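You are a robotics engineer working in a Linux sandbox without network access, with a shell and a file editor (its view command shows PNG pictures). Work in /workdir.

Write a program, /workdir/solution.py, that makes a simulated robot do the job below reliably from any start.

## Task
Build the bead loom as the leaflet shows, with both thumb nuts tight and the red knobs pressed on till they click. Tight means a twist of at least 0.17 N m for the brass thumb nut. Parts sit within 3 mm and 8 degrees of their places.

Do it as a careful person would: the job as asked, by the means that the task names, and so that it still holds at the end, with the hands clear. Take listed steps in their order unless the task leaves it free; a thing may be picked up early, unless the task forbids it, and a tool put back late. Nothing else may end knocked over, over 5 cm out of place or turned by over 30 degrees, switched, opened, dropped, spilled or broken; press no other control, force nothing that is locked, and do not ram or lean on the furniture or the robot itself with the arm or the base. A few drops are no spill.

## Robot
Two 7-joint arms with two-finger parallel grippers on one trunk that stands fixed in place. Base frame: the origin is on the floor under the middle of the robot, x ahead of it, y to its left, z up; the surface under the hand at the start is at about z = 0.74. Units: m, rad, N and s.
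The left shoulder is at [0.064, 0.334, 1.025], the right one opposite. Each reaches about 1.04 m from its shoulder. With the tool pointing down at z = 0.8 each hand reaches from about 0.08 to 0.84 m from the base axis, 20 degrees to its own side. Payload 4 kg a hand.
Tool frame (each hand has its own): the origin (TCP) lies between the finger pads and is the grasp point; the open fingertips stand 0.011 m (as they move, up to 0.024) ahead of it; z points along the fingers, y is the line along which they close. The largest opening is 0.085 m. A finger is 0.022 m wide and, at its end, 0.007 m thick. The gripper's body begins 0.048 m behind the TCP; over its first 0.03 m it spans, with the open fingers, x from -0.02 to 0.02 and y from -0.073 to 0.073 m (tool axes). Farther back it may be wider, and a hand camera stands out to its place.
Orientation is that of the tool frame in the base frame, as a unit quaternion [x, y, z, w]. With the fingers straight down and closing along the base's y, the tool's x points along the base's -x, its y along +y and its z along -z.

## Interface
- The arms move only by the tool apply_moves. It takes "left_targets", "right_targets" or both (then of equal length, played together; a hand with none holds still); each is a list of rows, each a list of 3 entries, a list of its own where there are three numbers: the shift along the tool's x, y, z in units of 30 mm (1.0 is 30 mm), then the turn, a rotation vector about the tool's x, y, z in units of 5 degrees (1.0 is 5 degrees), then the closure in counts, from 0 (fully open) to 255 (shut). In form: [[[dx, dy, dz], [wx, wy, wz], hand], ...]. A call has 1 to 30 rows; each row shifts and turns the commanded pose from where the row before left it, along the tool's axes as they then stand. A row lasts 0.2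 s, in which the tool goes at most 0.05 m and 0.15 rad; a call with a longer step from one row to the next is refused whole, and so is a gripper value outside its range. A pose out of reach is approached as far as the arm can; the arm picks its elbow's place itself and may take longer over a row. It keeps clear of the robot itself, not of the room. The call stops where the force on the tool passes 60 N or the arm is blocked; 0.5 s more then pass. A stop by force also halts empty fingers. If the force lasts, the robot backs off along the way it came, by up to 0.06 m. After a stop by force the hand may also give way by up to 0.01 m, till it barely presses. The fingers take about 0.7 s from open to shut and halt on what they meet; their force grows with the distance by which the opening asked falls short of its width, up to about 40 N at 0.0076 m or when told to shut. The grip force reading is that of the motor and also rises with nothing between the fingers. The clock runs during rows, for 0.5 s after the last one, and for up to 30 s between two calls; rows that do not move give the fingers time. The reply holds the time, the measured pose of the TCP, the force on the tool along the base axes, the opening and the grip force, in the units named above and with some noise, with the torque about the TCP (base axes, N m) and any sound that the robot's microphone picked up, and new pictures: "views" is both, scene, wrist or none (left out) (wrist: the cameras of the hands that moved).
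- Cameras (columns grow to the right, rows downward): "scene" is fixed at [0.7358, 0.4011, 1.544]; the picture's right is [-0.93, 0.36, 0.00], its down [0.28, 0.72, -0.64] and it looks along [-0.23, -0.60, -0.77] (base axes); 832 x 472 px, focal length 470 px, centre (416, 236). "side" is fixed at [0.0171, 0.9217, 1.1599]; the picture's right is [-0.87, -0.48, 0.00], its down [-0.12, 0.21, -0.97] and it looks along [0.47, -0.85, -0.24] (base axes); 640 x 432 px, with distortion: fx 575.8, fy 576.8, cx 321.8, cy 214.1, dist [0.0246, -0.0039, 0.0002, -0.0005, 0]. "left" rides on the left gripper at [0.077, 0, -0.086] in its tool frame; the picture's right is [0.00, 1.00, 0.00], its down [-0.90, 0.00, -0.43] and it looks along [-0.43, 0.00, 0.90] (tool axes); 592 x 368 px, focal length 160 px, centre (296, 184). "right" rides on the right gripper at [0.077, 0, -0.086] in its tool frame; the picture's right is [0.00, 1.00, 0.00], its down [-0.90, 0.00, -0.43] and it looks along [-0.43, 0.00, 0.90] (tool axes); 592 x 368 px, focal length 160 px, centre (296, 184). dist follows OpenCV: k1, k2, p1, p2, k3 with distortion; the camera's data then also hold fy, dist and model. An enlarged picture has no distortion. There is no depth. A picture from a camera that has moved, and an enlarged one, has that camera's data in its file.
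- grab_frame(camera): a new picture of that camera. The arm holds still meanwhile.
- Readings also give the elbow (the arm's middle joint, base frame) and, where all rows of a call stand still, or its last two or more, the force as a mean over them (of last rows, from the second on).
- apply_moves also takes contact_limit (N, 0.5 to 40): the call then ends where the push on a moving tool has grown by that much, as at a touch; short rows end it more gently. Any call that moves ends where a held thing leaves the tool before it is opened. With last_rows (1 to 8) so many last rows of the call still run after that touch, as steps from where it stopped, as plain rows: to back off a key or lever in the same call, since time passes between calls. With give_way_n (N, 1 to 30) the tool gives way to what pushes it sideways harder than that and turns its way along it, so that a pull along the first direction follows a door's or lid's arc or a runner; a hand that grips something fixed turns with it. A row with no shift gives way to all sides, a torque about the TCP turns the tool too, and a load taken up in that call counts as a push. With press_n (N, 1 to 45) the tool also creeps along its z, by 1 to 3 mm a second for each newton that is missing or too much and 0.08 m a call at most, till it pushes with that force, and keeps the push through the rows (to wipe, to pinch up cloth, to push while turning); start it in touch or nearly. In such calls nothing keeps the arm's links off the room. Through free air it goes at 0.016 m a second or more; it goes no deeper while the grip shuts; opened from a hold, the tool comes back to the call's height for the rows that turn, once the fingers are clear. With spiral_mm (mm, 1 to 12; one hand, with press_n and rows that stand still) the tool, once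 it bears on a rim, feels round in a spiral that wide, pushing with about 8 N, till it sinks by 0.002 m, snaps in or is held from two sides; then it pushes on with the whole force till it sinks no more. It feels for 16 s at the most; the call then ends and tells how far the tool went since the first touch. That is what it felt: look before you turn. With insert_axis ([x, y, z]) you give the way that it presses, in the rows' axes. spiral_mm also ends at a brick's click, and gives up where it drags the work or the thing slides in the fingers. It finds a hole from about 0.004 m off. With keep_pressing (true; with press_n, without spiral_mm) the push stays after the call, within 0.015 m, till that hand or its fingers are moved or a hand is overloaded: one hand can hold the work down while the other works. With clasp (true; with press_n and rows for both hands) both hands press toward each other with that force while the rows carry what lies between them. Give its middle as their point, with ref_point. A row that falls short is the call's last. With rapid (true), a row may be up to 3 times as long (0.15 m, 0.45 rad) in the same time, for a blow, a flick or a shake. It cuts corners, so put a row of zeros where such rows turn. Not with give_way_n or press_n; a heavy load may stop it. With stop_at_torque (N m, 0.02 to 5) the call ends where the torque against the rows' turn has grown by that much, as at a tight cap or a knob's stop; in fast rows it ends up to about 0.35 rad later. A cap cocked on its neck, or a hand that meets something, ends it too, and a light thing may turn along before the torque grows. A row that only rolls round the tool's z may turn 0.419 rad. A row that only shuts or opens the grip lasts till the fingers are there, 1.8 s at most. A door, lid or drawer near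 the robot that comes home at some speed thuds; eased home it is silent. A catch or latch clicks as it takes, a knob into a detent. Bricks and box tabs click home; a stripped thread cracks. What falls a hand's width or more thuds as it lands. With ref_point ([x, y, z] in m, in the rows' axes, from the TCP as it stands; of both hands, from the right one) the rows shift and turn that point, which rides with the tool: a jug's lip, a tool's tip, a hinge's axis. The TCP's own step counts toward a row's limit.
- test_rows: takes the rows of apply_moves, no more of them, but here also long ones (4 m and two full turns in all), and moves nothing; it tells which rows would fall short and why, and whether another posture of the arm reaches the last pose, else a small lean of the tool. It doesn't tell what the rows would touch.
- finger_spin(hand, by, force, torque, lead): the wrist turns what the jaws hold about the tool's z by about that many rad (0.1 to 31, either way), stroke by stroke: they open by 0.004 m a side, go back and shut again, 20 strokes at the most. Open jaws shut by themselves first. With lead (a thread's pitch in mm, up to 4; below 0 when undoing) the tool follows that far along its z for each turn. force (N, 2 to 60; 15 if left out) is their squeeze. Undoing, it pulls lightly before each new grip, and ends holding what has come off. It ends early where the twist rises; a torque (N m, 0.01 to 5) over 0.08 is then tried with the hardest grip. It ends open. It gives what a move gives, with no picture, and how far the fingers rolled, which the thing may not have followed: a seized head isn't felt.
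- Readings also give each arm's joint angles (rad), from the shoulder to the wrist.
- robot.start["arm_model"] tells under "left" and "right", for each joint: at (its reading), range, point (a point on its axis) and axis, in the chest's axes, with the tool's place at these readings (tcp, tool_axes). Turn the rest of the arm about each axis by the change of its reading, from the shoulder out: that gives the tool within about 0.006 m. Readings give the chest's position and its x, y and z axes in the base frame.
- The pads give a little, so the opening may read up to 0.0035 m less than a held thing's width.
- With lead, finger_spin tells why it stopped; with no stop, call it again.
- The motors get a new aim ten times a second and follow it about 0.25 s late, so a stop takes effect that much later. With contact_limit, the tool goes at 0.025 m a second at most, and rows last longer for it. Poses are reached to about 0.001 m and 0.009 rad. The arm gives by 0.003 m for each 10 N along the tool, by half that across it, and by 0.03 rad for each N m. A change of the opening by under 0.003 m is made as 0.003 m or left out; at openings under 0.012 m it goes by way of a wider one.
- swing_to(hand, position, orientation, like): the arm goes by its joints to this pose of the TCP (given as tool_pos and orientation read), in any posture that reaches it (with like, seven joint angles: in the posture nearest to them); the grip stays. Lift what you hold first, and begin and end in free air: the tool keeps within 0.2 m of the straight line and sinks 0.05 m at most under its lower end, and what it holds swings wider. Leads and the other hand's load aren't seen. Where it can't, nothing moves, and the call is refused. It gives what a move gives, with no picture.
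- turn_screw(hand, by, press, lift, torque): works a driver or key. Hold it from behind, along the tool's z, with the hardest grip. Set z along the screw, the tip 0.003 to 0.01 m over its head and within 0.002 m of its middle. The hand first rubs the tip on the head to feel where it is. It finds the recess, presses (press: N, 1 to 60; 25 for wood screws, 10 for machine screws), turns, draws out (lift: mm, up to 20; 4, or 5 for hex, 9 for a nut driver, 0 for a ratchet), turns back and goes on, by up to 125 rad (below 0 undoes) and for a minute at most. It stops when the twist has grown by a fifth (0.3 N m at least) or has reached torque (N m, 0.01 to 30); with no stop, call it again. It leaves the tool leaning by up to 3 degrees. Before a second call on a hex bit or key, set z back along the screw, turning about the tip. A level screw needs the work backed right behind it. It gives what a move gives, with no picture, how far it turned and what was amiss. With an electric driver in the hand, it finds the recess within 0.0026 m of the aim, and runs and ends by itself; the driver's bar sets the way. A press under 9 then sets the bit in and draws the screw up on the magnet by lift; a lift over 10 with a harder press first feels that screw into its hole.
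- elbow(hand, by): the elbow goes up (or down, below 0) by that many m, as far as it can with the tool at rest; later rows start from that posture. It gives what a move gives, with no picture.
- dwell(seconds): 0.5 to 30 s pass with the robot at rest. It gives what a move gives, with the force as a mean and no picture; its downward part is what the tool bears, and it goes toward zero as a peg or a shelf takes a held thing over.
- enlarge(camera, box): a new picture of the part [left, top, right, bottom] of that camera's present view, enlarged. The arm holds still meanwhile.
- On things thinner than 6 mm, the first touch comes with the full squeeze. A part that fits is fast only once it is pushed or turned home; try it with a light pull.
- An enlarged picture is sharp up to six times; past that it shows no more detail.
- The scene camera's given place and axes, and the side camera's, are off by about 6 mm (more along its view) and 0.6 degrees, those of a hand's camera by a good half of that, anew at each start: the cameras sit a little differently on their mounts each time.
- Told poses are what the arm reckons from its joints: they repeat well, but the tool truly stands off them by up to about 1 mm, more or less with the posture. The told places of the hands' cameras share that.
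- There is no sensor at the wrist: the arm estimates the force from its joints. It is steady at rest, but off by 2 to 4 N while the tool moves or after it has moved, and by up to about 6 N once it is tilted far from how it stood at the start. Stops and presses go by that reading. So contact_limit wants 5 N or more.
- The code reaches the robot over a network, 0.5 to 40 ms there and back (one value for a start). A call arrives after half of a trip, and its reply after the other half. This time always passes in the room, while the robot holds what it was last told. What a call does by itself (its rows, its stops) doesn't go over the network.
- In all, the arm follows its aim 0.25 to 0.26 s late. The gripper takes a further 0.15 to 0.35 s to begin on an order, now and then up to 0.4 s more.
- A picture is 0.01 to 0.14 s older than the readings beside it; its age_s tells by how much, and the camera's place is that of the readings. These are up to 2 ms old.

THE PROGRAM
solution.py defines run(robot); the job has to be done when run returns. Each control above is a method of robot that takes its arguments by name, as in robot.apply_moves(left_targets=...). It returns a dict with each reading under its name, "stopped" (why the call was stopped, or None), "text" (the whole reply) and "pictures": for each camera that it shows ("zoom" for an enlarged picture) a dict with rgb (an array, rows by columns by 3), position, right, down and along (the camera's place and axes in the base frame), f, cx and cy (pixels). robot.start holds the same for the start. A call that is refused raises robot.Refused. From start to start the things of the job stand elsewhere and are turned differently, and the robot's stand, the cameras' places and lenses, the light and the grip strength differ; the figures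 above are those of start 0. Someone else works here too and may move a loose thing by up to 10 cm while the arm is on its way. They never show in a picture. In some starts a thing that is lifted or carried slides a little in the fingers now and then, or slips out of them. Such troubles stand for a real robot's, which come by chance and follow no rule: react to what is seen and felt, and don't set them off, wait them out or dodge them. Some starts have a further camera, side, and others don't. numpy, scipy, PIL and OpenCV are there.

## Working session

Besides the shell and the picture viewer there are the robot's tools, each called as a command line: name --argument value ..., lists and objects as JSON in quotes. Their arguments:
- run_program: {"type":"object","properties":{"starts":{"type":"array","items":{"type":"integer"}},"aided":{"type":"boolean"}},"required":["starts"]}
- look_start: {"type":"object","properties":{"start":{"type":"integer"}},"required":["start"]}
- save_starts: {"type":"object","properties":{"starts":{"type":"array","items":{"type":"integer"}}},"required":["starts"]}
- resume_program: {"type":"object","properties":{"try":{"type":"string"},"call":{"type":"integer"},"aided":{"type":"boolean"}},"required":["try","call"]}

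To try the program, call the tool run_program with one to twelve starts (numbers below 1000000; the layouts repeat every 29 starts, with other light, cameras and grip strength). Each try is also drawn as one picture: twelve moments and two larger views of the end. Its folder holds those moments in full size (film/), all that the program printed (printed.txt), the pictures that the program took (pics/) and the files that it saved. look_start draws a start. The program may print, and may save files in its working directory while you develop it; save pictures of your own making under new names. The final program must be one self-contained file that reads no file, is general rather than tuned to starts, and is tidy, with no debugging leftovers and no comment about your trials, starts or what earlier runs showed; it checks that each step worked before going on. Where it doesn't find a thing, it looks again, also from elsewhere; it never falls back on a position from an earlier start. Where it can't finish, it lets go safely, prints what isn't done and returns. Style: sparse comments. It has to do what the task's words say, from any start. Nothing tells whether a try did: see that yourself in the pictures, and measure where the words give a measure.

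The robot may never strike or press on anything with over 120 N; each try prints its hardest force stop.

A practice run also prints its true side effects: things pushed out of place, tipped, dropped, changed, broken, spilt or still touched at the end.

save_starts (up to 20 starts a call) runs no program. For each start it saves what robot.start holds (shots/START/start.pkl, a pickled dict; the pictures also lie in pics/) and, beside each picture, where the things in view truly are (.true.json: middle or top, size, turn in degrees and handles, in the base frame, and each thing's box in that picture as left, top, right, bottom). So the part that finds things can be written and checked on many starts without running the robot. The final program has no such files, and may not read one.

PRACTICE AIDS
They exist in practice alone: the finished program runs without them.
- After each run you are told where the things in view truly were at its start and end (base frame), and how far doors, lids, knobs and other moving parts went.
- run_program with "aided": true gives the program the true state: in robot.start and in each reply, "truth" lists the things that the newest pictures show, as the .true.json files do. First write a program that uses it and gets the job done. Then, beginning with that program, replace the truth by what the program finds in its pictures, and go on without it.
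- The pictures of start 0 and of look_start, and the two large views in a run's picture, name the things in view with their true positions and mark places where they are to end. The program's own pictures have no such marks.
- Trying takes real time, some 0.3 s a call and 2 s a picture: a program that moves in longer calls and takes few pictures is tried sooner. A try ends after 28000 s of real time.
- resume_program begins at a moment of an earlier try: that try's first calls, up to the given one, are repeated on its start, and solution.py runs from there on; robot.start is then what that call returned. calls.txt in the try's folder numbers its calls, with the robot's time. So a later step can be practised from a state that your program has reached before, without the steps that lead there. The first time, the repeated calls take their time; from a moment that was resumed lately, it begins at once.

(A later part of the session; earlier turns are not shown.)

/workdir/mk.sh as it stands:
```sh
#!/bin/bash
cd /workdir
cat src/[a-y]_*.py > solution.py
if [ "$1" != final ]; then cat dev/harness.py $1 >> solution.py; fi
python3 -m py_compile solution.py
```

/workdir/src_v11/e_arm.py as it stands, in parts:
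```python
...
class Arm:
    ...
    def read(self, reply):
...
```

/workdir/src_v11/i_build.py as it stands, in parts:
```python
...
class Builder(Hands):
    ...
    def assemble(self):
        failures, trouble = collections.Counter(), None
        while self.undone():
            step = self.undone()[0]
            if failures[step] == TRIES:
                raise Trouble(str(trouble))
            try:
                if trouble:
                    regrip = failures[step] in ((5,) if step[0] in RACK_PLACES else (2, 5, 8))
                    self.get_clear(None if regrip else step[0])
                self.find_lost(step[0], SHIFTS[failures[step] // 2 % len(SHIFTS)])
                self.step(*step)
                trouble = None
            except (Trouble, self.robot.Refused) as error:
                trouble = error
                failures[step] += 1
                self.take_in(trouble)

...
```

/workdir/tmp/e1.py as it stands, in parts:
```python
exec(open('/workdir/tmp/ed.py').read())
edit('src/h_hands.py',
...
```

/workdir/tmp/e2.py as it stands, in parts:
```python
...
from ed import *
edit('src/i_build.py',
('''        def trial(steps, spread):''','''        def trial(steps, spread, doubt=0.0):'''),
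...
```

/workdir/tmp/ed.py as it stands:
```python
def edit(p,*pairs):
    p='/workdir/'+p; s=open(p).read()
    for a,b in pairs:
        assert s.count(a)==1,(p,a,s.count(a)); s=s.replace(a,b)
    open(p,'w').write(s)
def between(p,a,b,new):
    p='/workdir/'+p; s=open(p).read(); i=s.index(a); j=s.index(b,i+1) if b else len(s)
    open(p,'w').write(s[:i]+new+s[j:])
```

View /workdir/runs/066_start180/film.png

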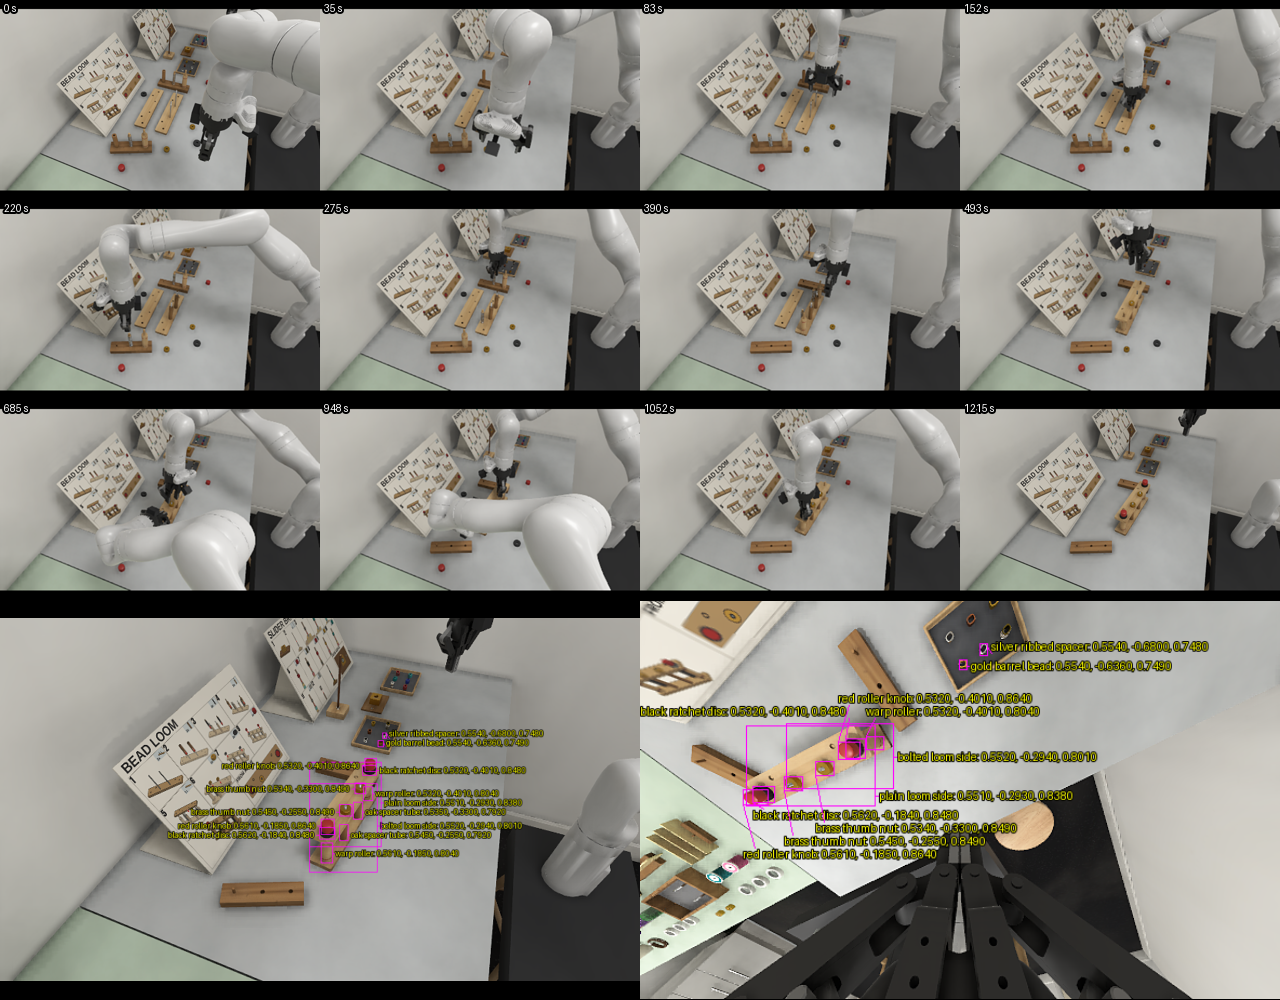

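```bash
cd /workdir && cp solution.py tmp/final_v11.py && ./mk.sh && python3 - <<'E'
import glob,itertools
for d in sorted(glob.glob('runs/066_*')):
    c=''.join({'apply_moves':'m','enlarge':'E','grab_frame':'G','elbow':'b'}[l.split()[-1]] for l in open(d+'/calls.txt'))
    import re
    print(d[-3:], [m.start()+1 for m in re.finditer('mEmEmEmE(?!E)',c)])
d='runs/066_start180'
L=[l.split() for l in open(d+'/calls.txt')]
print(' '.join(f"{l[0]}:{l[-1][0]}{float(l[1])-float(p[1]):.1f}" for p,l in zip(L[750:],L[751:])))
E
```

```text
176 [278, 286]
177 [736]
178 [773, 781, 815, 823]
179 [136, 144, 198, 206, 231, 239, 737, 745]
180 []
181 [306, 314, 520, 528]
182 [133, 141, 190, 198, 540, 548, 571, 579]
183 []
184 [499, 507]
185 []
752:a1.3 753:a1.5 754:a4.0 755:a1.5 756:e0.0 757:a1.5 758:a2.2 759:e0.0 760:a2.3 761:a0.9 762:a1.5 763:a1.7 764:a6.4 765:e0.0 766:e0.0 767:a1.2 768:a1.1 769:e0.0 770:a1.2 771:e0.0 772:a1.1 773:a0.9 774:a0.9 775:a0.9 776:a2.1 777:a2.1 778:a0.9 779:a0.9 780:a1.3 781:a1.6 782:a3.4 783:a1.5 784:a1.5 785:a1.5 786:a1.5 787:a1.5 788:a1.5 789:a1.5 790:a1.5 791:a2.5 792:a3.7 793:a1.8 794:e0.1 795:a1.5 796:a2.1 797:e0.0 798:a2.3 799:a1.0 800:a0.9 801:a1.5 802:a1.7 803:a6.7 804:e0.0 805:e0.1 806:a1.0 807:a1.1 808:e0.0 809:a1.2 810:e0.0 811:a1.1 812:a0.9 813:a0.9 814:a0.9 815:a1.0 816:a2.0 817:a2.2 818:a1.5 819:a0.9 820:a0.9 821:a1.3 822:a1.5 823:a3.0 824:a1.5 825:a1.5 826:a1.5 827:a1.5 828:a1.5 829:a1.5 830:a1.5 831:a2.3 832:a0.7 833:a1.5 834:a1.7
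```

run_program --starts '[180]' --aided true

```text
start 180: the program ran to its end; ended at 1251 s after 846 calls; force stops 0; side effects: none; picture: runs/067_start180/film.png
truly, at the start (base frame, m): bolted loom side middle [0.565, -0.298, 0.801], turned -91.0 degrees; plain loom side middle [0.669, -0.293, 0.746], turned -89.0 degrees; oak spacer tube middle [0.707, -0.031, 0.8], turned -67.0 degrees; spring comb middle [0.653, -0.054, 0.8], turned -67.0 degrees; warp roller middle [0.6, -0.076, 0.812], turned -67.0 degrees; black ratchet disc middle [0.403, -0.174, 0.744], turned 73.0 degrees; oak spacer tube middle [0.666, -0.478, 0.8], turned -89.0 degrees; spring comb middle [0.608, -0.479, 0.8], turned -89.0 degrees; warp roller middle [0.55, -0.48, 0.812], turned -89.0 degrees; black ratchet disc middle [0.736, -0.365, 0.744], turned 174.0 degrees; brass thumb nut middle [0.514, -0.099, 0.745], turned -43.0 degrees; red roller knob middle [0.649, 0.04, 0.75], turned 29.0 degrees; brass thumb nut middle [0.442, -0.249, 0.745], turned 180.0 degrees; red roller knob middle [0.436, -0.578, 0.75], turned 142.0 degrees; white pot lid middle [0.397, 0.185, 0.745], turned -90.0 degrees; pink cord reel middle [0.487, 0.23, 0.757], turned -90.0 degrees
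truly, at the end (base frame, m): bolted loom side middle [0.567, -0.296, 0.801], turned -93.0 degrees; plain loom side middle [0.567, -0.296, 0.838], turned -93.0 degrees; oak spacer tube middle [0.553, -0.334, 0.792], turned -70.0 degrees; spring comb middle [0.584, -0.223, 0.792], turned -66.0 degrees; warp roller middle [0.567, -0.187, 0.804], turned -144.0 degrees; black ratchet disc middle [0.567, -0.187, 0.848], turned 80.0 degrees; oak spacer tube middle [0.556, -0.258, 0.792], turned -91.0 degrees; spring comb middle [0.578, -0.371, 0.792], turned -109.0 degrees; warp roller middle [0.557, -0.405, 0.804], turned -33.0 degrees; black ratchet disc middle [0.557, -0.405, 0.848], turned 134.0 degrees; brass thumb nut middle [0.557, -0.258, 0.849], turned -71.0 degrees; red roller knob middle [0.557, -0.405, 0.864], turned 26.0 degrees; brass thumb nut middle [0.553, -0.333, 0.849], turned 161.0 degrees; red roller knob middle [0.567, -0.187, 0.864], turned 145.0 degrees; gold barrel bead middle [0.554, -0.636, 0.749], turned -110.0 degrees; silver ribbed spacer middle [0.554, -0.68, 0.748], turned -73.0 degrees
The loom is built. The nuts took 0.36 and 0.33 N m, and both knobs clicked.
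real 1661 s; []
```

```bash
cd /workdir && grep -h "heard" runs/067_start180/log.txt | cut -c1-220; echo; for d in runs/062_*; do grep -h "snap" $d/log.txt | sed -E 's/.*F (\[[^]]*\]).*/\1/' | tr '\n' ' '; echo; done; python3 - <<'E'
import difflib
def seq(d):
    L=[l.split() for l in open(d+'/calls.txt')]
    return [f"{l[-1][0]}{float(l[1])-float(p[1]):.1f}" for p,l in zip([[0,0]]+L,L)]
a,b=seq('runs/066_start180'),seq('runs/067_start180')
print('A',' '.join((f'\n{i+1}:' if i%25==0 else '')+(x[1:] if x[0]=='a' else x[0]) for i,x in enumerate(a[:330]) if i>=50))
print('B',' '.join((f'\n{i+1}:' if i%25==0 else '')+(x[1:] if x[0]=='a' else x[0]) for i,x in enumerate(b[:330]) if i>=50))
E
grep -E "^\[[0-9]+\] step" runs/067_start180/log.txt | tr '\n' ' '
```

```text
[806]     > apply_moves {} ['heard: snap'] t 1190.1 [0.5671, -0.1864, 0.8981] F [-1.4, -0.5, 22.4] T [-0.06, 0.32, 0.06] w 0.0
[842]     > apply_moves {} ['heard: snap'] t 1244.6 [0.5578, -0.4047, 0.8981] F [-3.8, 2.2, 25.2] T [-0.19, 0.16, 0.17] w 0.0

[-1.5, -0.9, 1.5] [-2.4, -2.0, 13.1] 
[-0.6, -1.8, 15.9] [-3.8, -0.9, 22.8] 
[0.9, -1.6, 9.3] [-0.1, -1.1, 6.4] 
[-1.3, -1.3, 17.8] [-3.5, 0.9, 27.1] 
[-1.3, -0.5, 8.3] [-5.5, -0.6, 19.7] 
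[0.9, -0.4, 9.2] [-2.1, -1.1, 20.1] 
[-0.8, -0.1, 19.6] [1.9, -0.1, 8.3] 
[-0.6, 1.0, 9.3] [-2.0, -0.6, 15.7] 
[0.3, -1.5, 18.1] [-2.4, 0.3, 19.4] 
[-1.3, 0.4, 15.3] [-2.8, -0.5, 24.1] 
A 
51:e e 2.2 e e 25.8 1.0 e 1.9 1.3 e 2.8 0.9 0.9 1.3 1.7 5.1 e e e 1.2 1.1 e 1.1 e 
76:1.2 0.9 0.9 0.9 0.9 0.9 0.9 0.9 2.1 2.1 4.1 2.1 1.8 0.8 1.0 1.3 1.5 3.4 1.7 e 2.0 1.3 e 2.7 0.9 
101:1.5 1.7 5.9 e e e 0.9 1.2 e 1.1 e 1.2 0.9 0.9 0.9 0.9 0.9 0.9 0.9 2.1 2.1 1.6 2.1 0.9 10.2 
126:2.1 1.3 0.9 0.9 1.3 1.5 4.9 1.7 e 2.0 1.3 e 3.3 0.9 1.4 1.7 4.7 e e 1.1 2.1 e 1.1 e 2.0 
151:1.0 0.8 1.0 0.9 0.9 0.9 0.9 0.9 0.9 2.1 2.1 1.3 0.9 0.9 1.3 1.5 3.9 1.7 e 2.2 1.3 e 3.3 0.9 1.5 
176:1.7 4.0 e e 1.1 2.1 e 1.2 e 1.2 0.9 0.9 0.9 0.9 0.9 0.9 2.1 2.1 1.5 0.9 0.9 1.3 1.5 5.3 1.7 
201:e 2.0 1.3 e 4.5 1.0 0.9 0.9 1.5 1.7 4.5 e e 1.0 2.1 e 1.2 e 1.2 0.9 0.9 0.9 2.1 2.1 1.3 
226:0.9 0.9 1.3 1.9 4.1 1.7 e 1.8 1.1 e 4.6 0.9 1.5 1.7 3.6 e e 1.0 2.1 e 1.1 e 1.2 2.1 2.1 
251:1.5 0.9 1.0 1.3 1.9 3.0 1.6 e e 4.5 0.9 e 2.2 2.3 e 2.0 0.9 0.9 0.9 2.0 1.7 4.7 e e e 
276:e e 2.1 e 1.2 0.9 0.9 0.9 0.9 0.9 1.0 0.9 0.9 0.9 2.1 2.1 2.1 2.1 0.9 8.4 1.5 1.3 1.3 1.3 1.0 
301:e 1.5 1.3 1.5 3.9 1.4 e 1.5 2.3 e 2.0 0.9 1.5 1.7 3.5 e e e 1.2 1.1 e 1.1 e 1.2 0.9 
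326:0.9 0.9 2.1 2.1 2.1
B 
51:e e 2.1 e e 22.7 0.9 e 1.8 1.3 e 2.7 0.9 1.3 1.7 5.2 e e e 1.2 1.2 e 1.1 e 1.2 
76:0.9 0.9 0.9 0.9 0.9 0.9 0.9 0.9 0.9 2.2 2.1 4.1 2.1 1.5 0.9 0.9 1.3 1.5 3.6 1.7 e 2.0 1.3 e 2.7 
101:0.9 1.5 1.8 5.8 e e e 1.0 1.1 e 1.1 e 1.2 2.1 2.1 1.6 2.1 0.9 10.7 2.1 1.3 0.9 0.9 1.4 1.5 
126:4.7 1.7 e 2.0 1.3 e 3.4 0.9 1.5 1.7 4.6 e e 1.1 2.1 e 1.2 e 1.2 0.9 0.9 0.9 0.9 0.9 0.9 
151:0.9 0.9 0.9 2.1 2.1 1.4 0.9 0.9 1.3 1.5 3.8 1.7 e 1.9 1.3 e 3.4 0.9 1.3 1.7 3.8 e e 1.1 2.1 
176:e 1.2 e 1.2 0.9 0.9 2.1 2.1 1.3 0.9 0.9 1.3 1.5 5.2 1.9 e 1.8 1.1 e 4.5 1.0 1.3 1.7 4.6 e 
201:e 1.0 2.2 e 1.1 e 1.2 0.9 0.9 0.9 0.9 0.9 1.0 2.1 2.1 1.3 0.9 0.9 1.3 1.9 4.0 1.6 e 1.7 1.1 
226:e 4.5 0.9 1.5 1.7 3.4 e e 1.1 2.2 e 1.1 e 1.2 2.1 2.1 1.3 0.9 0.9 1.3 1.9 2.9 1.7 e e 
251:4.4 0.9 e 2.1 2.3 e 1.9 1.0 0.8 1.0 0.9 2.0 1.7 4.4 e e e e e 2.2 e 1.2 0.9 2.1 2.1 
276:2.1 2.1 2.1 0.9 0.9 1.3 1.5 3.9 1.3 e 1.6 2.3 e 1.9 1.0 0.9 1.5 1.7 4.4 e e e 1.1 1.1 e 
301:1.2 e 1.1 0.9 0.9 0.9 0.9 2.2 2.1 2.1 0.9 0.9 1.5 1.5 2.3 3.3 6.2 3.3 1.5 6.5 0.9 e e e 1.8 
326:1.5 0.9 4.4 0.9 1.3
[55] step spacer -1 [93] step spacer 1 [125] step comb -1 [160] step comb 1 [188] step roller -1 [220] step roller 1 [246] step plain 0 [282] step nut -1 [500] step nut 1 [698] step disc -1 [732] step disc 1 [768] step knob -1 [807] step knob 1 
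```

```bash
cd /workdir && cat > solution.py <<'E'
def run(robot):
    print([l for l in robot.start['text'].split('\n') if not l.startswith(('left_','chest','right_j','right_e'))])
E
```

```text
(no output)
```

resume_program --try "066_start180" --call 295

```text
start 180: the program ran to its end; ended at 443 s after 0 calls; force stops 1, the hardest at 60 N; side effects: loom cheek is still touched; picture: runs/068_start180/film.png
truly, at the start (base frame, m): bolted loom side middle [0.565, -0.298, 0.801], turned -91.0 degrees; plain loom side middle [0.669, -0.293, 0.746], turned -89.0 degrees; oak spacer tube middle [0.707, -0.031, 0.8], turned -67.0 degrees; spring comb middle [0.653, -0.054, 0.8], turned -67.0 degrees; warp roller middle [0.6, -0.076, 0.812], turned -67.0 degrees; black ratchet disc middle [0.403, -0.174, 0.744], turned 73.0 degrees; oak spacer tube middle [0.666, -0.478, 0.8], turned -89.0 degrees; spring comb middle [0.608, -0.479, 0.8], turned -89.0 degrees; warp roller middle [0.55, -0.48, 0.812], turned -89.0 degrees; black ratchet disc middle [0.736, -0.365, 0.744], turned 174.0 degrees; brass thumb nut middle [0.514, -0.099, 0.745], turned -43.0 degrees; red roller knob middle [0.649, 0.04, 0.75], turned 29.0 degrees; brass thumb nut middle [0.442, -0.249, 0.745], turned 180.0 degrees; red roller knob middle [0.436, -0.578, 0.75], turned 142.0 degrees; white pot lid middle [0.397, 0.185, 0.745], turned -90.0 degrees; pink cord reel middle [0.487, 0.23, 0.757], turned -90.0 degrees
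truly, at the end (base frame, m): bolted loom side middle [0.561, -0.295, 0.801], turned -92.0 degrees; plain loom side middle [0.562, -0.295, 0.847], turned -91.0 degrees; oak spacer tube middle [0.547, -0.333, 0.792], turned -129.0 degrees; spring comb middle [0.577, -0.222, 0.792], turned -134.0 degrees; warp roller middle [0.559, -0.186, 0.804], turned -133.0 degrees; black ratchet disc middle [0.403, -0.174, 0.744], turned 73.0 degrees; oak spacer tube middle [0.551, -0.257, 0.792], turned -80.0 degrees; spring comb middle [0.573, -0.37, 0.792], turned -107.0 degrees; warp roller middle [0.553, -0.404, 0.804], turned -50.0 degrees; black ratchet disc middle [0.736, -0.365, 0.744], turned 174.0 degrees; brass thumb nut middle [0.514, -0.099, 0.745], turned -43.0 degrees; red roller knob middle [0.649, 0.04, 0.75], turned 29.0 degrees; brass thumb nut middle [0.442, -0.249, 0.745], turned 180.0 degrees; red roller knob middle [0.436, -0.578, 0.75], turned 142.0 degrees; oak parts rack middle [0.607, -0.479, 0.758], turned -89.0 degrees; oak parts rack middle [0.653, -0.054, 0.758], turned -67.0 degrees
['time: 443.0', 'right_tool_pos: [0.5617, -0.295, 0.854]', 'right_orientation: [0.715, 0.699, 0.006, 0.004]', 'right_wrist_force: [-0.8, -0.7, -0.4]', 'right_mean force: [-0.04, 2.03, 8.2]', 'right_ft_torque: [0.07, -0.24, 0.07]', 'right_grip_width: 0.0561', 'right_finger_force: 38.0', "right joints allow a turn about the tool's z of: [5.411, -2.443]", 'the right tool went since the first touch: [-0.0019, -0.0028, 0.0005]', 'stops so far: 1, the hardest at 60 N', 'stopped in row 3 (right hand): the force on the tool passed its limit at 60 N (the readings are from after the stop); the commanded pose is now the measured one']
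```

resume_program --try "066_start180" --call 299

```text
start 180: the program ran to its end; ended at 448 s after 0 calls; force stops 1, the hardest at 60 N; side effects: loom cheek is still touched; picture: runs/069_start180/film.png
truly, at the start (base frame, m): bolted loom side middle [0.565, -0.298, 0.801], turned -91.0 degrees; plain loom side middle [0.669, -0.293, 0.746], turned -89.0 degrees; oak spacer tube middle [0.707, -0.031, 0.8], turned -67.0 degrees; spring comb middle [0.653, -0.054, 0.8], turned -67.0 degrees; warp roller middle [0.6, -0.076, 0.812], turned -67.0 degrees; black ratchet disc middle [0.403, -0.174, 0.744], turned 73.0 degrees; oak spacer tube middle [0.666, -0.478, 0.8], turned -89.0 degrees; spring comb middle [0.608, -0.479, 0.8], turned -89.0 degrees; warp roller middle [0.55, -0.48, 0.812], turned -89.0 degrees; black ratchet disc middle [0.736, -0.365, 0.744], turned 174.0 degrees; brass thumb nut middle [0.514, -0.099, 0.745], turned -43.0 degrees; red roller knob middle [0.649, 0.04, 0.75], turned 29.0 degrees; brass thumb nut middle [0.442, -0.249, 0.745], turned 180.0 degrees; red roller knob middle [0.436, -0.578, 0.75], turned 142.0 degrees; white pot lid middle [0.397, 0.185, 0.745], turned -90.0 degrees; pink cord reel middle [0.487, 0.23, 0.757], turned -90.0 degrees
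truly, at the end (base frame, m): bolted loom side middle [0.561, -0.295, 0.801], turned -91.0 degrees; plain loom side middle [0.562, -0.294, 0.838], turned -91.0 degrees; oak spacer tube middle [0.548, -0.333, 0.792], turned -129.0 degrees; spring comb middle [0.577, -0.221, 0.792], turned -134.0 degrees; warp roller middle [0.559, -0.185, 0.804], turned -133.0 degrees; black ratchet disc middle [0.403, -0.174, 0.744], turned 73.0 degrees; oak spacer tube middle [0.551, -0.257, 0.792], turned -80.0 degrees; spring comb middle [0.573, -0.369, 0.792], turned -107.0 degrees; warp roller middle [0.553, -0.403, 0.804], turned -50.0 degrees; black ratchet disc middle [0.736, -0.365, 0.744], turned 174.0 degrees; brass thumb nut middle [0.514, -0.099, 0.745], turned -43.0 degrees; red roller knob middle [0.649, 0.04, 0.75], turned 29.0 degrees; brass thumb nut middle [0.442, -0.249, 0.745], turned 180.0 degrees; red roller knob middle [0.436, -0.578, 0.75], turned 142.0 degrees; oak parts rack middle [0.607, -0.479, 0.758], turned -89.0 degrees; oak parts rack middle [0.653, -0.054, 0.758], turned -67.0 degrees
['time: 448.4', 'right_tool_pos: [0.5618, -0.2943, 0.8454]', 'right_orientation: [0.714, 0.7, 0.01, 0.0]', 'right_wrist_force: [-1.2, 1.0, 10.9]', 'right_ft_torque: [0.1, 0.13, 0.19]', 'right_grip_width: 0.0561', 'right_finger_force: 38.0', "right joints allow a turn about the tool's z of: [5.411, -2.443]", 'stops so far: 1, the hardest at 60 N']
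```

```bash
cd /workdir && python3 - <<'E'
exec(open('/workdir/tmp/ed.py').read())
edit('src/i_build.py',('''            except (Trouble, self.robot.Refused) as error:
                trouble = error
''','''            except (Trouble, self.robot.Refused) as error:
                print(f"Setback: {error}.")
                trouble = error
'''))
E
./mk.sh final && rm -rf src_v12 && cp -r src src_v12 && cp solution.py tmp/final_v12.py; tail -42 solution.py
```

```text
        raise trouble

    def undone(self):
        return [step for step in STEPS if not (self.seated(*step) and self.seated(*step).done)]

    def assemble(self):
        failures, trouble = collections.Counter(), None
        while self.undone():
            step = self.undone()[0]
            if failures[step] == TRIES:
                raise Trouble(str(trouble))
            try:
                if trouble:
                    regrip = failures[step] in ((5,) if step[0] in RACK_PLACES else (2, 5, 8))
                    self.get_clear(None if regrip else step[0])
                self.find_lost(step[0], SHIFTS[failures[step] // 2 % len(SHIFTS)])
                self.step(*step)
                trouble = None
            except (Trouble, self.robot.Refused) as error:
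                print(f"Setback: {error}.")
                trouble = error
                failures[step] += 1
                self.take_in(trouble)

    def finish(self):
        self.get_clear(None)
        self.park(self.busy)


def run(robot):
    builder = Builder(robot)
    try:
        builder.prepare()
        builder.assemble()
        twists = " and ".join(f"{max(builder.seated('nut', end).twists):.2f}" for end in ENDS)
        print(f"The loom is built. The nuts took {twists} N m, and both knobs clicked.")
    except Exception as trouble:
        print(f"Stopped: {trouble}. Not done:", ", ".join(NAMES.get(kind, kind) for kind, _ in builder.undone()))
    try:
        builder.finish()
    except (Trouble, robot.Refused) as trouble:
        print(f"The hand is not parked: {trouble}.")
```

run_program --starts '[186,187,188,189,190,191,192,193,194,195]'

```text
start 186: the program ran to its end; ended at 1269 s after 844 calls; force stops 0; side effects: none; picture: runs/070_start186/film.png
truly, at the start (base frame, m): bolted loom side middle [0.563, -0.227, 0.801], turned -87.0 degrees; plain loom side middle [0.652, -0.211, 0.746], turned 88.0 degrees; oak spacer tube middle [0.657, 0.024, 0.8], turned -95.0 degrees; spring comb middle [0.599, 0.029, 0.8], turned -95.0 degrees; warp roller middle [0.542, 0.033, 0.812], turned -95.0 degrees; black ratchet disc middle [0.423, -0.119, 0.744], turned -50.0 degrees; oak spacer tube middle [0.717, -0.402, 0.8], turned -81.0 degrees; spring comb middle [0.66, -0.411, 0.8], turned -81.0 degrees; warp roller middle [0.602, -0.419, 0.812], turned -81.0 degrees; black ratchet disc middle [0.721, -0.551, 0.744], turned -155.0 degrees; brass thumb nut middle [0.62, 0.105, 0.745], turned 100.0 degrees;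 red roller knob middle [0.798, 0.071, 0.75], turned -127.0 degrees; brass thumb nut middle [0.606, -0.488, 0.745], turned 58.0 degrees; red roller knob middle [0.443, -0.268, 0.75], turned -163.0 degrees; teal cord reel middle [0.487, 0.37, 0.757], turned -90.0 degrees; short divider middle [0.612, 0.367, 0.76], turned 0.0 degrees
truly, at the end (base frame, m): bolted loom side middle [0.554, -0.227, 0.801], turned -95.0 degrees; plain loom side middle [0.554, -0.227, 0.838], turned -95.0 degrees; oak spacer tube middle [0.539, -0.264, 0.792], turned -105.0 degrees; spring comb middle [0.562, -0.303, 0.792], turned -146.0 degrees; warp roller middle [0.54, -0.336, 0.804], turned -90.0 degrees; black ratchet disc middle [0.54, -0.336, 0.848], turned -51.0 degrees; oak spacer tube middle [0.545, -0.189, 0.792], turned -87.0 degrees; spring comb middle [0.574, -0.155, 0.792], turned -53.0 degrees; warp roller middle [0.557, -0.119, 0.804], turned -116.0 degrees; black ratchet disc middle [0.557, -0.119, 0.848], turned -136.0 degrees; brass thumb nut middle [0.545, -0.189, 0.849], turned 68.0 degrees; red roller knob middle [0.54, -0.336, 0.864], turned -33.0 degrees; brass thumb nut middle [0.539, -0.264, 0.849], turned 90.0 degrees; red roller knob middle [0.557, -0.119, 0.864], turned 151.0 degrees; gold barrel bead middle [0.554, -0.586, 0.749], turned -110.0 degrees; white pot lid middle [0.397, 0.395, 0.745], turned -90.0 degrees
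The loom is built. The nuts took 0.36 and 0.36 N m, and both knobs clicked.

start 187: the program ran to its end; ended at 1348 s after 890 calls; force stops 0; side effects: none; picture: runs/070_start187/film.png
truly, at the start (base frame, m): bolted loom side middle [0.434, -0.179, 0.801], turned -33.0 degrees; plain loom side middle [0.66, -0.179, 0.746], turned -90.0 degrees; oak spacer tube middle [0.639, 0.06, 0.8], turned -104.0 degrees; spring comb middle [0.583, 0.074, 0.8], turned -104.0 degrees; warp roller middle [0.527, 0.089, 0.812], turned -104.0 degrees; black ratchet disc middle [0.467, -0.043, 0.744], turned -155.0 degrees; oak spacer tube middle [0.699, -0.373, 0.8], turned -95.0 degrees; spring comb middle [0.641, -0.368, 0.8], turned -95.0 degrees; warp roller middle [0.584, -0.362, 0.812], turned -95.0 degrees; black ratchet disc middle [0.546, -0.459, 0.744], turned 110.0 degrees; brass thumb nut middle [0.49, 0.166, 0.745], turned -34.0 degrees; red roller knob middle [0.653, 0.15, 0.75], turned -82.0 degrees; brass thumb nut middle [0.502, -0.38, 0.745], turned -126.0 degrees; red roller knob middle [0.702, -0.43, 0.75], turned -107.0 degrees; oak parts rack middle [0.583, 0.074, 0.758], turned -104.0 degrees; gold barrel bead middle [0.554, -0.536, 0.749], turned -110.0 degrees
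truly, at the end (base frame, m): bolted loom side middle [0.429, -0.188, 0.801], turned -41.0 degrees; plain loom side middle [0.429, -0.188, 0.838], turned -41.0 degrees; oak spacer tube middle [0.45, -0.223, 0.792], turned -111.0 degrees; spring comb middle [0.494, -0.226, 0.792], turned -111.0 degrees; warp roller middle [0.509, -0.263, 0.804], turned 163.0 degrees; black ratchet disc middle [0.344, -0.12, 0.848], turned -157.0 degrees; oak spacer tube middle [0.392, -0.172, 0.792], turned -101.0 degrees; spring comb middle [0.382, -0.129, 0.792], turned -139.0 degrees; warp roller middle [0.343, -0.12, 0.804], turned -90.0 degrees; black ratchet disc middle [0.509, -0.263, 0.848], turned 145.0 degrees; brass thumb nut middle [0.45, -0.222, 0.849], turned -54.0 degrees; red roller knob middle [0.509, -0.263, 0.864], turned -83.0 degrees; brass thumb nut middle [0.392, -0.172, 0.849], turned -154.0 degrees; red roller knob middle [0.343, -0.12, 0.864], turned -47.0 degrees; white pot lid middle [0.397, 0.445, 0.745], turned -90.0 degrees; teal cord reel middle [0.487, 0.42, 0.757], turned -90.0 degrees
Setback: the thumb nut slipped out of the fingers.
The loom is built. The nuts took 0.30 and 0.26 N m, and both knobs clicked.

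start 188: the program ran to its end; ended at 1354 s after 894 calls; force stops 0; side effects: none; picture: runs/070_start188/film.png
truly, at the start (base frame, m): bolted loom side middle [0.622, -0.226, 0.801], turned -81.0 degrees; plain loom side middle [0.715, -0.232, 0.746], turned -90.0 degrees; oak spacer tube middle [0.662, -0.044, 0.8], turned -97.0 degrees; spring comb middle [0.604, -0.038, 0.8], turned -97.0 degrees; warp roller middle [0.547, -0.031, 0.812], turned -97.0 degrees; black ratchet disc middle [0.678, 0.042, 0.744], turned 155.0 degrees; oak spacer tube middle [0.683, -0.476, 0.8], turned -115.0 degrees; spring comb middle [0.63, -0.452, 0.8], turned -115.0 degrees; warp roller middle [0.578, -0.428, 0.812], turned -115.0 degrees; black ratchet disc middle [0.743, -0.599, 0.744], turned -148.0 degrees; brass thumb nut middle [0.717, 0.123, 0.745], turned 94.0 degrees; red roller knob middle [0.746, 0.018, 0.75], turned 159.0 degrees; brass thumb nut middle [0.753, -0.459, 0.745], turned -44.0 degrees; red roller knob middle [0.37, -0.305, 0.75], turned 36.0 degrees; oak parts rack middle [0.604, -0.038, 0.758], turned -97.0 degrees; gold barrel bead middle [0.604, -0.586, 0.749], turned -110.0 degrees
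truly, at the end (base frame, m): bolted loom side middle [0.618, -0.223, 0.801], turned -86.0 degrees; plain loom side middle [0.618, -0.224, 0.838], turned -86.0 degrees; oak spacer tube middle [0.608, -0.262, 0.792], turned -91.0 degrees; spring comb middle [0.637, -0.297, 0.792], turned -130.0 degrees; warp roller middle [0.62, -0.333, 0.804], turned -71.0 degrees; black ratchet disc middle [0.605, -0.114, 0.848], turned 167.0 degrees; oak spacer tube middle [0.603, -0.186, 0.792], turned -120.0 degrees; spring comb middle [0.627, -0.148, 0.792], turned -69.0 degrees; warp roller middle [0.606, -0.115, 0.804], turned -140.0 degrees; black ratchet disc middle [0.62, -0.333, 0.848], turned 173.0 degrees; brass thumb nut middle [0.608, -0.262, 0.849], turned 74.0 degrees; red roller knob middle [0.62, -0.333, 0.864], turned 156.0 degrees; brass thumb nut middle [0.603, -0.186, 0.849], turned -71.0 degrees; red roller knob middle [0.606, -0.115, 0.864], turned 39.0 degrees; white pot lid middle [0.447, 0.395, 0.745], turned -90.0 degrees; gold barrel bead middle [0.604, -0.586, 0.749], turned -110.0 degrees
Setback: the plain side is not where it was.
The loom is built. The nuts took 0.29 and 0.26 N m, and both knobs clicked.

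start 189: the program ran to its end; ended at 1762 s after 1144 calls; force stops 0; side effects: none; picture: runs/070_start189/film.png
truly, at the start (base frame, m): bolted loom side middle [0.472, -0.209, 0.801], turned 6.0 degrees; plain loom side middle [0.709, -0.194, 0.746], turned -92.0 degrees; oak spacer tube middle [0.651, 0.042, 0.8], turned -75.0 degrees; spring comb middle [0.595, 0.026, 0.8], turned -75.0 degrees; warp roller middle [0.539, 0.011, 0.812], turned -75.0 degrees; black ratchet disc middle [0.623, 0.109, 0.744], turned 156.0 degrees; oak spacer tube middle [0.713, -0.392, 0.8], turned -91.0 degrees; spring comb middle [0.655, -0.39, 0.8], turned -91.0 degrees; warp roller middle [0.597, -0.389, 0.812], turned -91.0 degrees; black ratchet disc middle [0.62, -0.3, 0.744], turned -39.0 degrees; brass thumb nut middle [0.54, -0.09, 0.745], turned 77.0 degrees; red roller knob middle [0.759, 0.149, 0.75], turned -134.0 degrees; brass thumb nut middle [0.472, -0.283, 0.745], turned 169.0 degrees; red roller knob middle [0.503, -0.388, 0.75], turned -165.0 degrees; gold barrel bead middle [0.554, -0.536, 0.749], turned -110.0 degrees; oak parts rack middle [0.595, 0.026, 0.758], turned -75.0 degrees
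truly, at the end (base frame, m): bolted loom side middle [0.479, -0.209, 0.801], turned 4.0 degrees; plain loom side middle [0.48, -0.209, 0.838], turned 4.0 degrees; oak spacer tube middle [0.519, -0.218, 0.792], turned 58.0 degrees; spring comb middle [0.552, -0.189, 0.792], turned -63.0 degrees; warp roller middle [0.589, -0.206, 0.804], turned -113.0 degrees; black ratchet disc middle [0.371, -0.221, 0.848], turned 144.0 degrees; oak spacer tube middle [0.442, -0.224, 0.792], turned -83.0 degrees; spring comb middle [0.404, -0.199, 0.792], turned -96.0 degrees; warp roller middle [0.371, -0.221, 0.804], turned -72.0 degrees; black ratchet disc middle [0.589, -0.206, 0.848], turned -41.0 degrees; brass thumb nut middle [0.442, -0.223, 0.849], turned 49.0 degrees; red roller knob middle [0.371, -0.221, 0.864], turned -89.0 degrees; brass thumb nut middle [0.518, -0.218, 0.849], turned 172.0 degrees; red roller knob middle [0.589, -0.206, 0.864], turned 150.0 degrees; white pot lid middle [0.397, 0.445, 0.745], turned -90.0 degrees; teal cord reel middle [0.487, 0.42, 0.757], turned -90.0 degrees
Setback: the spacer slipped out of the fingers.
Setback: the knob slipped out of the fingers.
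Setback: the knob slipped out of the fingers.
The loom is built. The nuts took 0.40 and 0.32 N m, and both knobs clicked.

start 190: the program ran to its end; ended at 1495 s after 917 calls; force stops 0; side effects: none; picture: runs/070_start190/film.png
truly, at the start (base frame, m): bolted loom side middle [0.467, -0.136, 0.801], turned -107.0 degrees; plain loom side middle [0.611, -0.191, 0.746], turned 105.0 degrees; oak spacer tube middle [0.661, 0.054, 0.8], turned -98.0 degrees; spring comb middle [0.604, 0.062, 0.8], turned -98.0 degrees; warp roller middle [0.546, 0.069, 0.812], turned -98.0 degrees; black ratchet disc middle [0.757, 0.123, 0.744], turned 54.0 degrees; oak spacer tube middle [0.685, -0.424, 0.8], turned -106.0 degrees; spring comb middle [0.629, -0.408, 0.8], turned -106.0 degrees; warp roller middle [0.573, -0.392, 0.812], turned -106.0 degrees; black ratchet disc middle [0.726, -0.501, 0.744], turned 3.0 degrees; brass thumb nut middle [0.714, 0.179, 0.745], turned 58.0 degrees; red roller knob middle [0.359, -0.048, 0.75], turned 137.0 degrees; brass thumb nut middle [0.484, -0.339, 0.745], turned -160.0 degrees; red roller knob middle [0.728, -0.266, 0.75], turned -91.0 degrees; gold barrel bead middle [0.554, -0.536, 0.749], turned -110.0 degrees; silver ribbed spacer middle [0.554, -0.58, 0.748], turned -73.0 degrees
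truly, at the end (base frame, m): bolted loom side middle [0.454, -0.122, 0.801], turned -120.0 degrees; plain loom side middle [0.454, -0.122, 0.838], turned -120.0 degrees; oak spacer tube middle [0.425, -0.149, 0.792], turned -104.0 degrees; spring comb middle [0.503, -0.064, 0.792], turned -109.0 degrees; warp roller middle [0.396, -0.214, 0.804], turned -110.0 degrees; black ratchet disc middle [0.396, -0.214, 0.848], turned 60.0 degrees; oak spacer tube middle [0.463, -0.083, 0.792], turned -116.0 degrees; spring comb middle [0.429, -0.193, 0.792], turned -93.0 degrees; warp roller middle [0.504, -0.025, 0.804], turned -19.0 degrees; black ratchet disc middle [0.504, -0.024, 0.848], turned 42.0 degrees; brass thumb nut middle [0.425, -0.149, 0.849], turned 30.0 degrees; red roller knob middle [0.504, -0.025, 0.864], turned 130.0 degrees; brass thumb nut middle [0.462, -0.083, 0.849], turned 170.0 degrees; red roller knob middle [0.396, -0.214, 0.864], turned -99.0 degrees; white pot lid middle [0.397, 0.445, 0.745], turned -90.0 degrees; teal cord reel middle [0.487, 0.42, 0.757], turned -90.0 degrees
Setback: the comb slipped out of the fingers.
The loom is built. The nuts took 0.40 and 0.28 N m, and both knobs clicked.

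start 191: the program ran to its end; ended at 1267 s after 820 calls; force stops 0; side effects: none; picture: runs/070_start191/film.png
truly, at the start (base frame, m): bolted loom side middle [0.515, -0.164, 0.801], turned -174.0 degrees; plain loom side middle [0.755, -0.163, 0.746], turned -86.0 degrees; oak spacer tube middle [0.617, 0.05, 0.8], turned -108.0 degrees; spring comb middle [0.562, 0.068, 0.8], turned -108.0 degrees; warp roller middle [0.507, 0.086, 0.812], turned -108.0 degrees; black ratchet disc middle [0.814, 0.091, 0.744], turned 3.0 degrees; oak spacer tube middle [0.774, -0.349, 0.8], turned -94.0 degrees; spring comb middle [0.716, -0.346, 0.8], turned -94.0 degrees; warp roller middle [0.658, -0.342, 0.812], turned -94.0 degrees; black ratchet disc middle [0.783, -0.502, 0.744], turned -104.0 degrees; brass thumb nut middle [0.529, -0.074, 0.745], turned -103.0 degrees; red roller knob middle [0.579, 0.149, 0.75], turned -164.0 degrees; brass thumb nut middle [0.47, -0.267, 0.745], turned -115.0 degrees; red roller knob middle [0.47, -0.399, 0.75], turned -99.0 degrees; teal cord reel middle [0.537, 0.42, 0.757], turned -90.0 degrees; white pot lid middle [0.447, 0.445, 0.745], turned -90.0 degrees
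truly, at the end (base frame, m): bolted loom side middle [0.517, -0.163, 0.801], turned -176.0 degrees; plain loom side middle [0.517, -0.163, 0.838], turned -176.0 degrees; oak spacer tube middle [0.554, -0.148, 0.792], turned -111.0 degrees; spring comb middle [0.444, -0.182, 0.792], turned -101.0 degrees; warp roller middle [0.408, -0.166, 0.804], turned -172.0 degrees; black ratchet disc middle [0.408, -0.166, 0.848], turned -27.0 degrees; oak spacer tube middle [0.478, -0.154, 0.792], turned -95.0 degrees; spring comb middle [0.592, -0.172, 0.792], turned -104.0 degrees; warp roller middle [0.626, -0.15, 0.804], turned -77.0 degrees; black ratchet disc middle [0.626, -0.15, 0.848], turned -58.0 degrees; brass thumb nut middle [0.478, -0.154, 0.849], turned -126.0 degrees; red roller knob middle [0.408, -0.166, 0.864], turned -165.0 degrees; brass thumb nut middle [0.554, -0.148, 0.849], turned -136.0 degrees; red roller knob middle [0.626, -0.15, 0.864], turned -97.0 degrees; white pot lid middle [0.447, 0.445, 0.745], turned -90.0 degrees; teal cord reel middle [0.537, 0.42, 0.757], turned -90.0 degrees
The loom is built. The nuts took 0.39 and 0.30 N m, and both knobs clicked.

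start 192: the program ran to its end; ended at 1341 s after 884 calls; force stops 0; side effects: none; picture: runs/070_start192/film.png
truly, at the start (base frame, m): bolted loom side middle [0.496, -0.16, 0.801], turned 127.0 degrees; plain loom side middle [0.703, -0.158, 0.746], turned -89.0 degrees; oak spacer tube middle [0.73, 0.042, 0.8], turned -89.0 degrees; spring comb middle [0.672, 0.041, 0.8], turned -89.0 degrees; warp roller middle [0.614, 0.041, 0.812], turned -89.0 degrees; black ratchet disc middle [0.857, 0.103, 0.744], turned -65.0 degrees; oak spacer tube middle [0.72, -0.33, 0.8], turned -84.0 degrees; spring comb middle [0.663, -0.337, 0.8], turned -84.0 degrees; warp roller middle [0.605, -0.344, 0.812], turned -84.0 degrees; black ratchet disc middle [0.824, -0.465, 0.744], turned -28.0 degrees; brass thumb nut middle [0.544, 0.127, 0.745], turned -77.0 degrees; red roller knob middle [0.674, 0.127, 0.75], turned -158.0 degrees; brass thumb nut middle [0.751, -0.458, 0.745], turned 132.0 degrees; red roller knob middle [0.425, -0.43, 0.75], turned 39.0 degrees; teal cord reel middle [0.537, 0.42, 0.757], turned -90.0 degrees; white pot lid middle [0.447, 0.445, 0.745], turned -90.0 degrees
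truly, at the end (base frame, m): bolted loom side middle [0.49, -0.164, 0.801], turned 122.0 degrees; plain loom side middle [0.489, -0.163, 0.838], turned 122.0 degrees; oak spacer tube middle [0.479, -0.125, 0.792], turned -94.0 degrees; spring comb middle [0.438, -0.109, 0.792], turned -92.0 degrees; warp roller middle [0.553, -0.253, 0.804], turned -136.0 degrees; black ratchet disc middle [0.436, -0.069, 0.848], turned -81.0 degrees; oak spacer tube middle [0.52, -0.19, 0.792], turned -84.0 degrees; spring comb middle [0.517, -0.234, 0.792], turned -20.0 degrees; warp roller middle [0.436, -0.069, 0.804], turned 10.0 degrees; black ratchet disc middle [0.552, -0.253, 0.848], turned 61.0 degrees; brass thumb nut middle [0.52, -0.19, 0.849], turned -104.0 degrees; red roller knob middle [0.436, -0.069, 0.864], turned -152.0 degrees; brass thumb nut middle [0.479, -0.126, 0.849], turned 108.0 degrees; red roller knob middle [0.553, -0.253, 0.864], turned 39.0 degrees; white pot lid middle [0.447, 0.445, 0.745], turned -90.0 degrees; teal cord reel middle [0.537, 0.42, 0.757], turned -90.0 degrees
The loom is built. The nuts took 0.30 and 0.32 N m, and both knobs clicked.

start 193: the program ran to its end; ended at 1280 s after 842 calls; force stops 0; side effects: none; picture: runs/070_start193/film.png
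truly, at the start (base frame, m): bolted loom side middle [0.485, -0.163, 0.801], turned -12.0 degrees; plain loom side middle [0.687, -0.118, 0.746], turned -91.0 degrees; oak spacer tube middle [0.57, 0.0, 0.8], turned -102.0 degrees; spring comb middle [0.514, 0.012, 0.8], turned -102.0 degrees; warp roller middle [0.457, 0.024, 0.812], turned -102.0 degrees; black ratchet disc middle [0.597, 0.102, 0.744], turned -151.0 degrees; oak spacer tube middle [0.569, -0.432, 0.8], turned -100.0 degrees; spring comb middle [0.512, -0.423, 0.8], turned -100.0 degrees; warp roller middle [0.455, -0.413, 0.812], turned -100.0 degrees; black ratchet disc middle [0.834, -0.442, 0.744], turned -61.0 degrees; brass thumb nut middle [0.61, 0.161, 0.745], turned 156.0 degrees; red roller knob middle [0.664, -0.288, 0.75], turned -44.0 degrees; brass thumb nut middle [0.389, -0.253, 0.745], turned -33.0 degrees; red roller knob middle [0.548, -0.29, 0.75], turned 167.0 degrees; teal cord reel middle [0.487, 0.42, 0.757], turned -90.0 degrees; short divider middle [0.612, 0.417, 0.76], turned 0.0 degrees
truly, at the end (base frame, m): bolted loom side middle [0.486, -0.169, 0.801], turned -15.0 degrees; plain loom side middle [0.487, -0.169, 0.838], turned -15.0 degrees; oak spacer tube middle [0.52, -0.189, 0.792], turned -104.0 degrees; spring comb middle [0.561, -0.174, 0.792], turned -103.0 degrees; warp roller middle [0.591, -0.201, 0.804], turned -171.0 degrees; black ratchet disc middle [0.38, -0.146, 0.848], turned -150.0 degrees; oak spacer tube middle [0.447, -0.171, 0.792], turned -103.0 degrees; spring comb middle [0.418, -0.136, 0.792], turned -112.0 degrees; warp roller middle [0.379, -0.146, 0.804], turned -86.0 degrees; black ratchet disc middle [0.591, -0.202, 0.848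], turned -114.0 degrees; brass thumb nut middle [0.447, -0.171, 0.849], turned 132.0 degrees; red roller knob middle [0.379, -0.146, 0.864], turned -37.0 degrees; brass thumb nut middle [0.52, -0.19, 0.849], turned -33.0 degrees; red roller knob middle [0.591, -0.201, 0.864], turned 167.0 degrees; white pot lid middle [0.397, 0.445, 0.745], turned -90.0 degrees; teal cord reel middle [0.487, 0.42, 0.757], turned -90.0 degrees
The loom is built. The nuts took 0.30 and 0.33 N m, and both knobs clicked.

start 194: the program ran to its end; ended at 1342 s after 898 calls; force stops 0; side effects: none; picture: runs/070_start194/film.png
truly, at the start (base frame, m): bolted loom side middle [0.469, -0.129, 0.801], turned 129.0 degrees; plain loom side middle [0.672, -0.184, 0.746], turned -75.0 degrees; oak spacer tube middle [0.675, 0.035, 0.8], turned -90.0 degrees; spring comb middle [0.617, 0.035, 0.8], turned -90.0 degrees; warp roller middle [0.559, 0.035, 0.812], turned -90.0 degrees; black ratchet disc middle [0.503, 0.155, 0.744], turned 12.0 degrees; oak spacer tube middle [0.577, -0.381, 0.8], turned -70.0 degrees; spring comb middle [0.523, -0.401, 0.8], turned -70.0 degrees; warp roller middle [0.469, -0.422, 0.812], turned -70.0 degrees; black ratchet disc middle [0.726, -0.547, 0.744], turned 96.0 degrees; brass thumb nut middle [0.601, 0.128, 0.745], turned -142.0 degrees; red roller knob middle [0.651, 0.093, 0.75], turned 168.0 degrees; brass thumb nut middle [0.715, -0.374, 0.745], turned 98.0 degrees; red roller knob middle [0.789, -0.481, 0.75], turned 74.0 degrees; crystal barrel middle [0.554, -0.624, 0.754], turned -77.0 degrees; cast bead tray middle [0.577, -0.58, 0.747], turned -90.0 degrees
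truly, at the end (base frame, m): bolted loom side middle [0.46, -0.128, 0.801], turned 124.0 degrees; plain loom side middle [0.461, -0.128, 0.838], turned 124.0 degrees; oak spacer tube middle [0.449, -0.09, 0.792], turned -95.0 degrees; spring comb middle [0.407, -0.074, 0.792], turned -115.0 degrees; warp roller middle [0.526, -0.216, 0.804], turned -135.0 degrees; black ratchet disc middle [0.526, -0.216, 0.848], turned 12.0 degrees; oak spacer tube middle [0.491, -0.152, 0.792], turned -74.0 degrees; spring comb middle [0.49, -0.197, 0.792], turned 4.0 degrees; warp roller middle [0.403, -0.035, 0.804], turned 17.0 degrees; black ratchet disc middle [0.404, -0.035, 0.848], turned 117.0 degrees; brass thumb nut middle [0.491, -0.153, 0.849], turned -167.0 degrees; red roller knob middle [0.403, -0.035, 0.864], turned 167.0 degrees; brass thumb nut middle [0.449, -0.09, 0.849], turned 76.0 degrees; red roller knob middle [0.526, -0.216, 0.864], turned 75.0 degrees; white pot lid middle [0.397, 0.445, 0.745], turned -90.0 degrees; teal cord reel middle [0.487, 0.42, 0.757], turned -90.0 degrees
Setback: the ratchet disc is not where it was.
The loom is built. The nuts took 0.36 and 0.34 N m, and both knobs clicked.

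start 195: the program ran to its end; ended at 1549 s after 1005 calls; force stops 0; side effects: none; picture: runs/070_start195/film.png
truly, at the start (base frame, m): bolted loom side middle [0.446, -0.177, 0.801], turned 149.0 degrees; plain loom side middle [0.661, -0.109, 0.746], turned 81.0 degrees; oak spacer tube middle [0.608, 0.071, 0.8], turned -98.0 degrees; spring comb middle [0.55, 0.079, 0.8], turned -98.0 degrees; warp roller middle [0.493, 0.087, 0.812], turned -98.0 degrees; black ratchet disc middle [0.862, 0.149, 0.744], turned -128.0 degrees; oak spacer tube middle [0.69, -0.342, 0.8], turned -85.0 degrees; spring comb middle [0.633, -0.347, 0.8], turned -85.0 degrees; warp roller middle [0.575, -0.352, 0.812], turned -85.0 degrees; black ratchet disc middle [0.801, -0.427, 0.744], turned 138.0 degrees; brass thumb nut middle [0.706, 0.081, 0.745], turned -31.0 degrees; red roller knob middle [0.507, -0.011, 0.75], turned -52.0 degrees; brass thumb nut middle [0.57, -0.42, 0.745], turned -62.0 degrees; red roller knob middle [0.485, -0.334, 0.75], turned 162.0 degrees; oak parts rack middle [0.55, 0.079, 0.758], turned -98.0 degrees; gold barrel bead middle [0.554, -0.536, 0.749], turned -110.0 degrees
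truly, at the end (base frame, m): bolted loom side middle [0.447, -0.18, 0.801], turned 145.0 degrees; plain loom side middle [0.447, -0.18, 0.838], turned 146.0 degrees; oak spacer tube middle [0.422, -0.148, 0.792], turned -99.0 degrees; spring comb middle [0.378, -0.149, 0.792], turned -119.0 degrees; warp roller middle [0.36, -0.114, 0.804], turned -27.0 degrees; black ratchet disc middle [0.36, -0.114, 0.848], turned -128.0 degrees; oak spacer tube middle [0.485, -0.191, 0.792], turned -87.0 degrees; spring comb middle [0.499, -0.234, 0.792], turned -132.0 degrees; warp roller middle [0.54, -0.238, 0.804], turned -89.0 degrees; black ratchet disc middle [0.54, -0.238, 0.848], turned -144.0 degrees; brass thumb nut middle [0.422, -0.149, 0.849], turned -85.0 degrees; red roller knob middle [0.36, -0.114, 0.864], turned 166.0 degrees; brass thumb nut middle [0.485, -0.192, 0.849], turned -50.0 degrees; red roller knob middle [0.54, -0.238, 0.864], turned 161.0 degrees; white pot lid middle [0.397, 0.445, 0.745], turned -90.0 degrees; teal cord reel middle [0.487, 0.42, 0.757], turned -90.0 degrees
Setback: the knob slipped out of the fingers.
The loom is built. The nuts took 0.29 and 0.36 N m, and both knobs clicked.
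```

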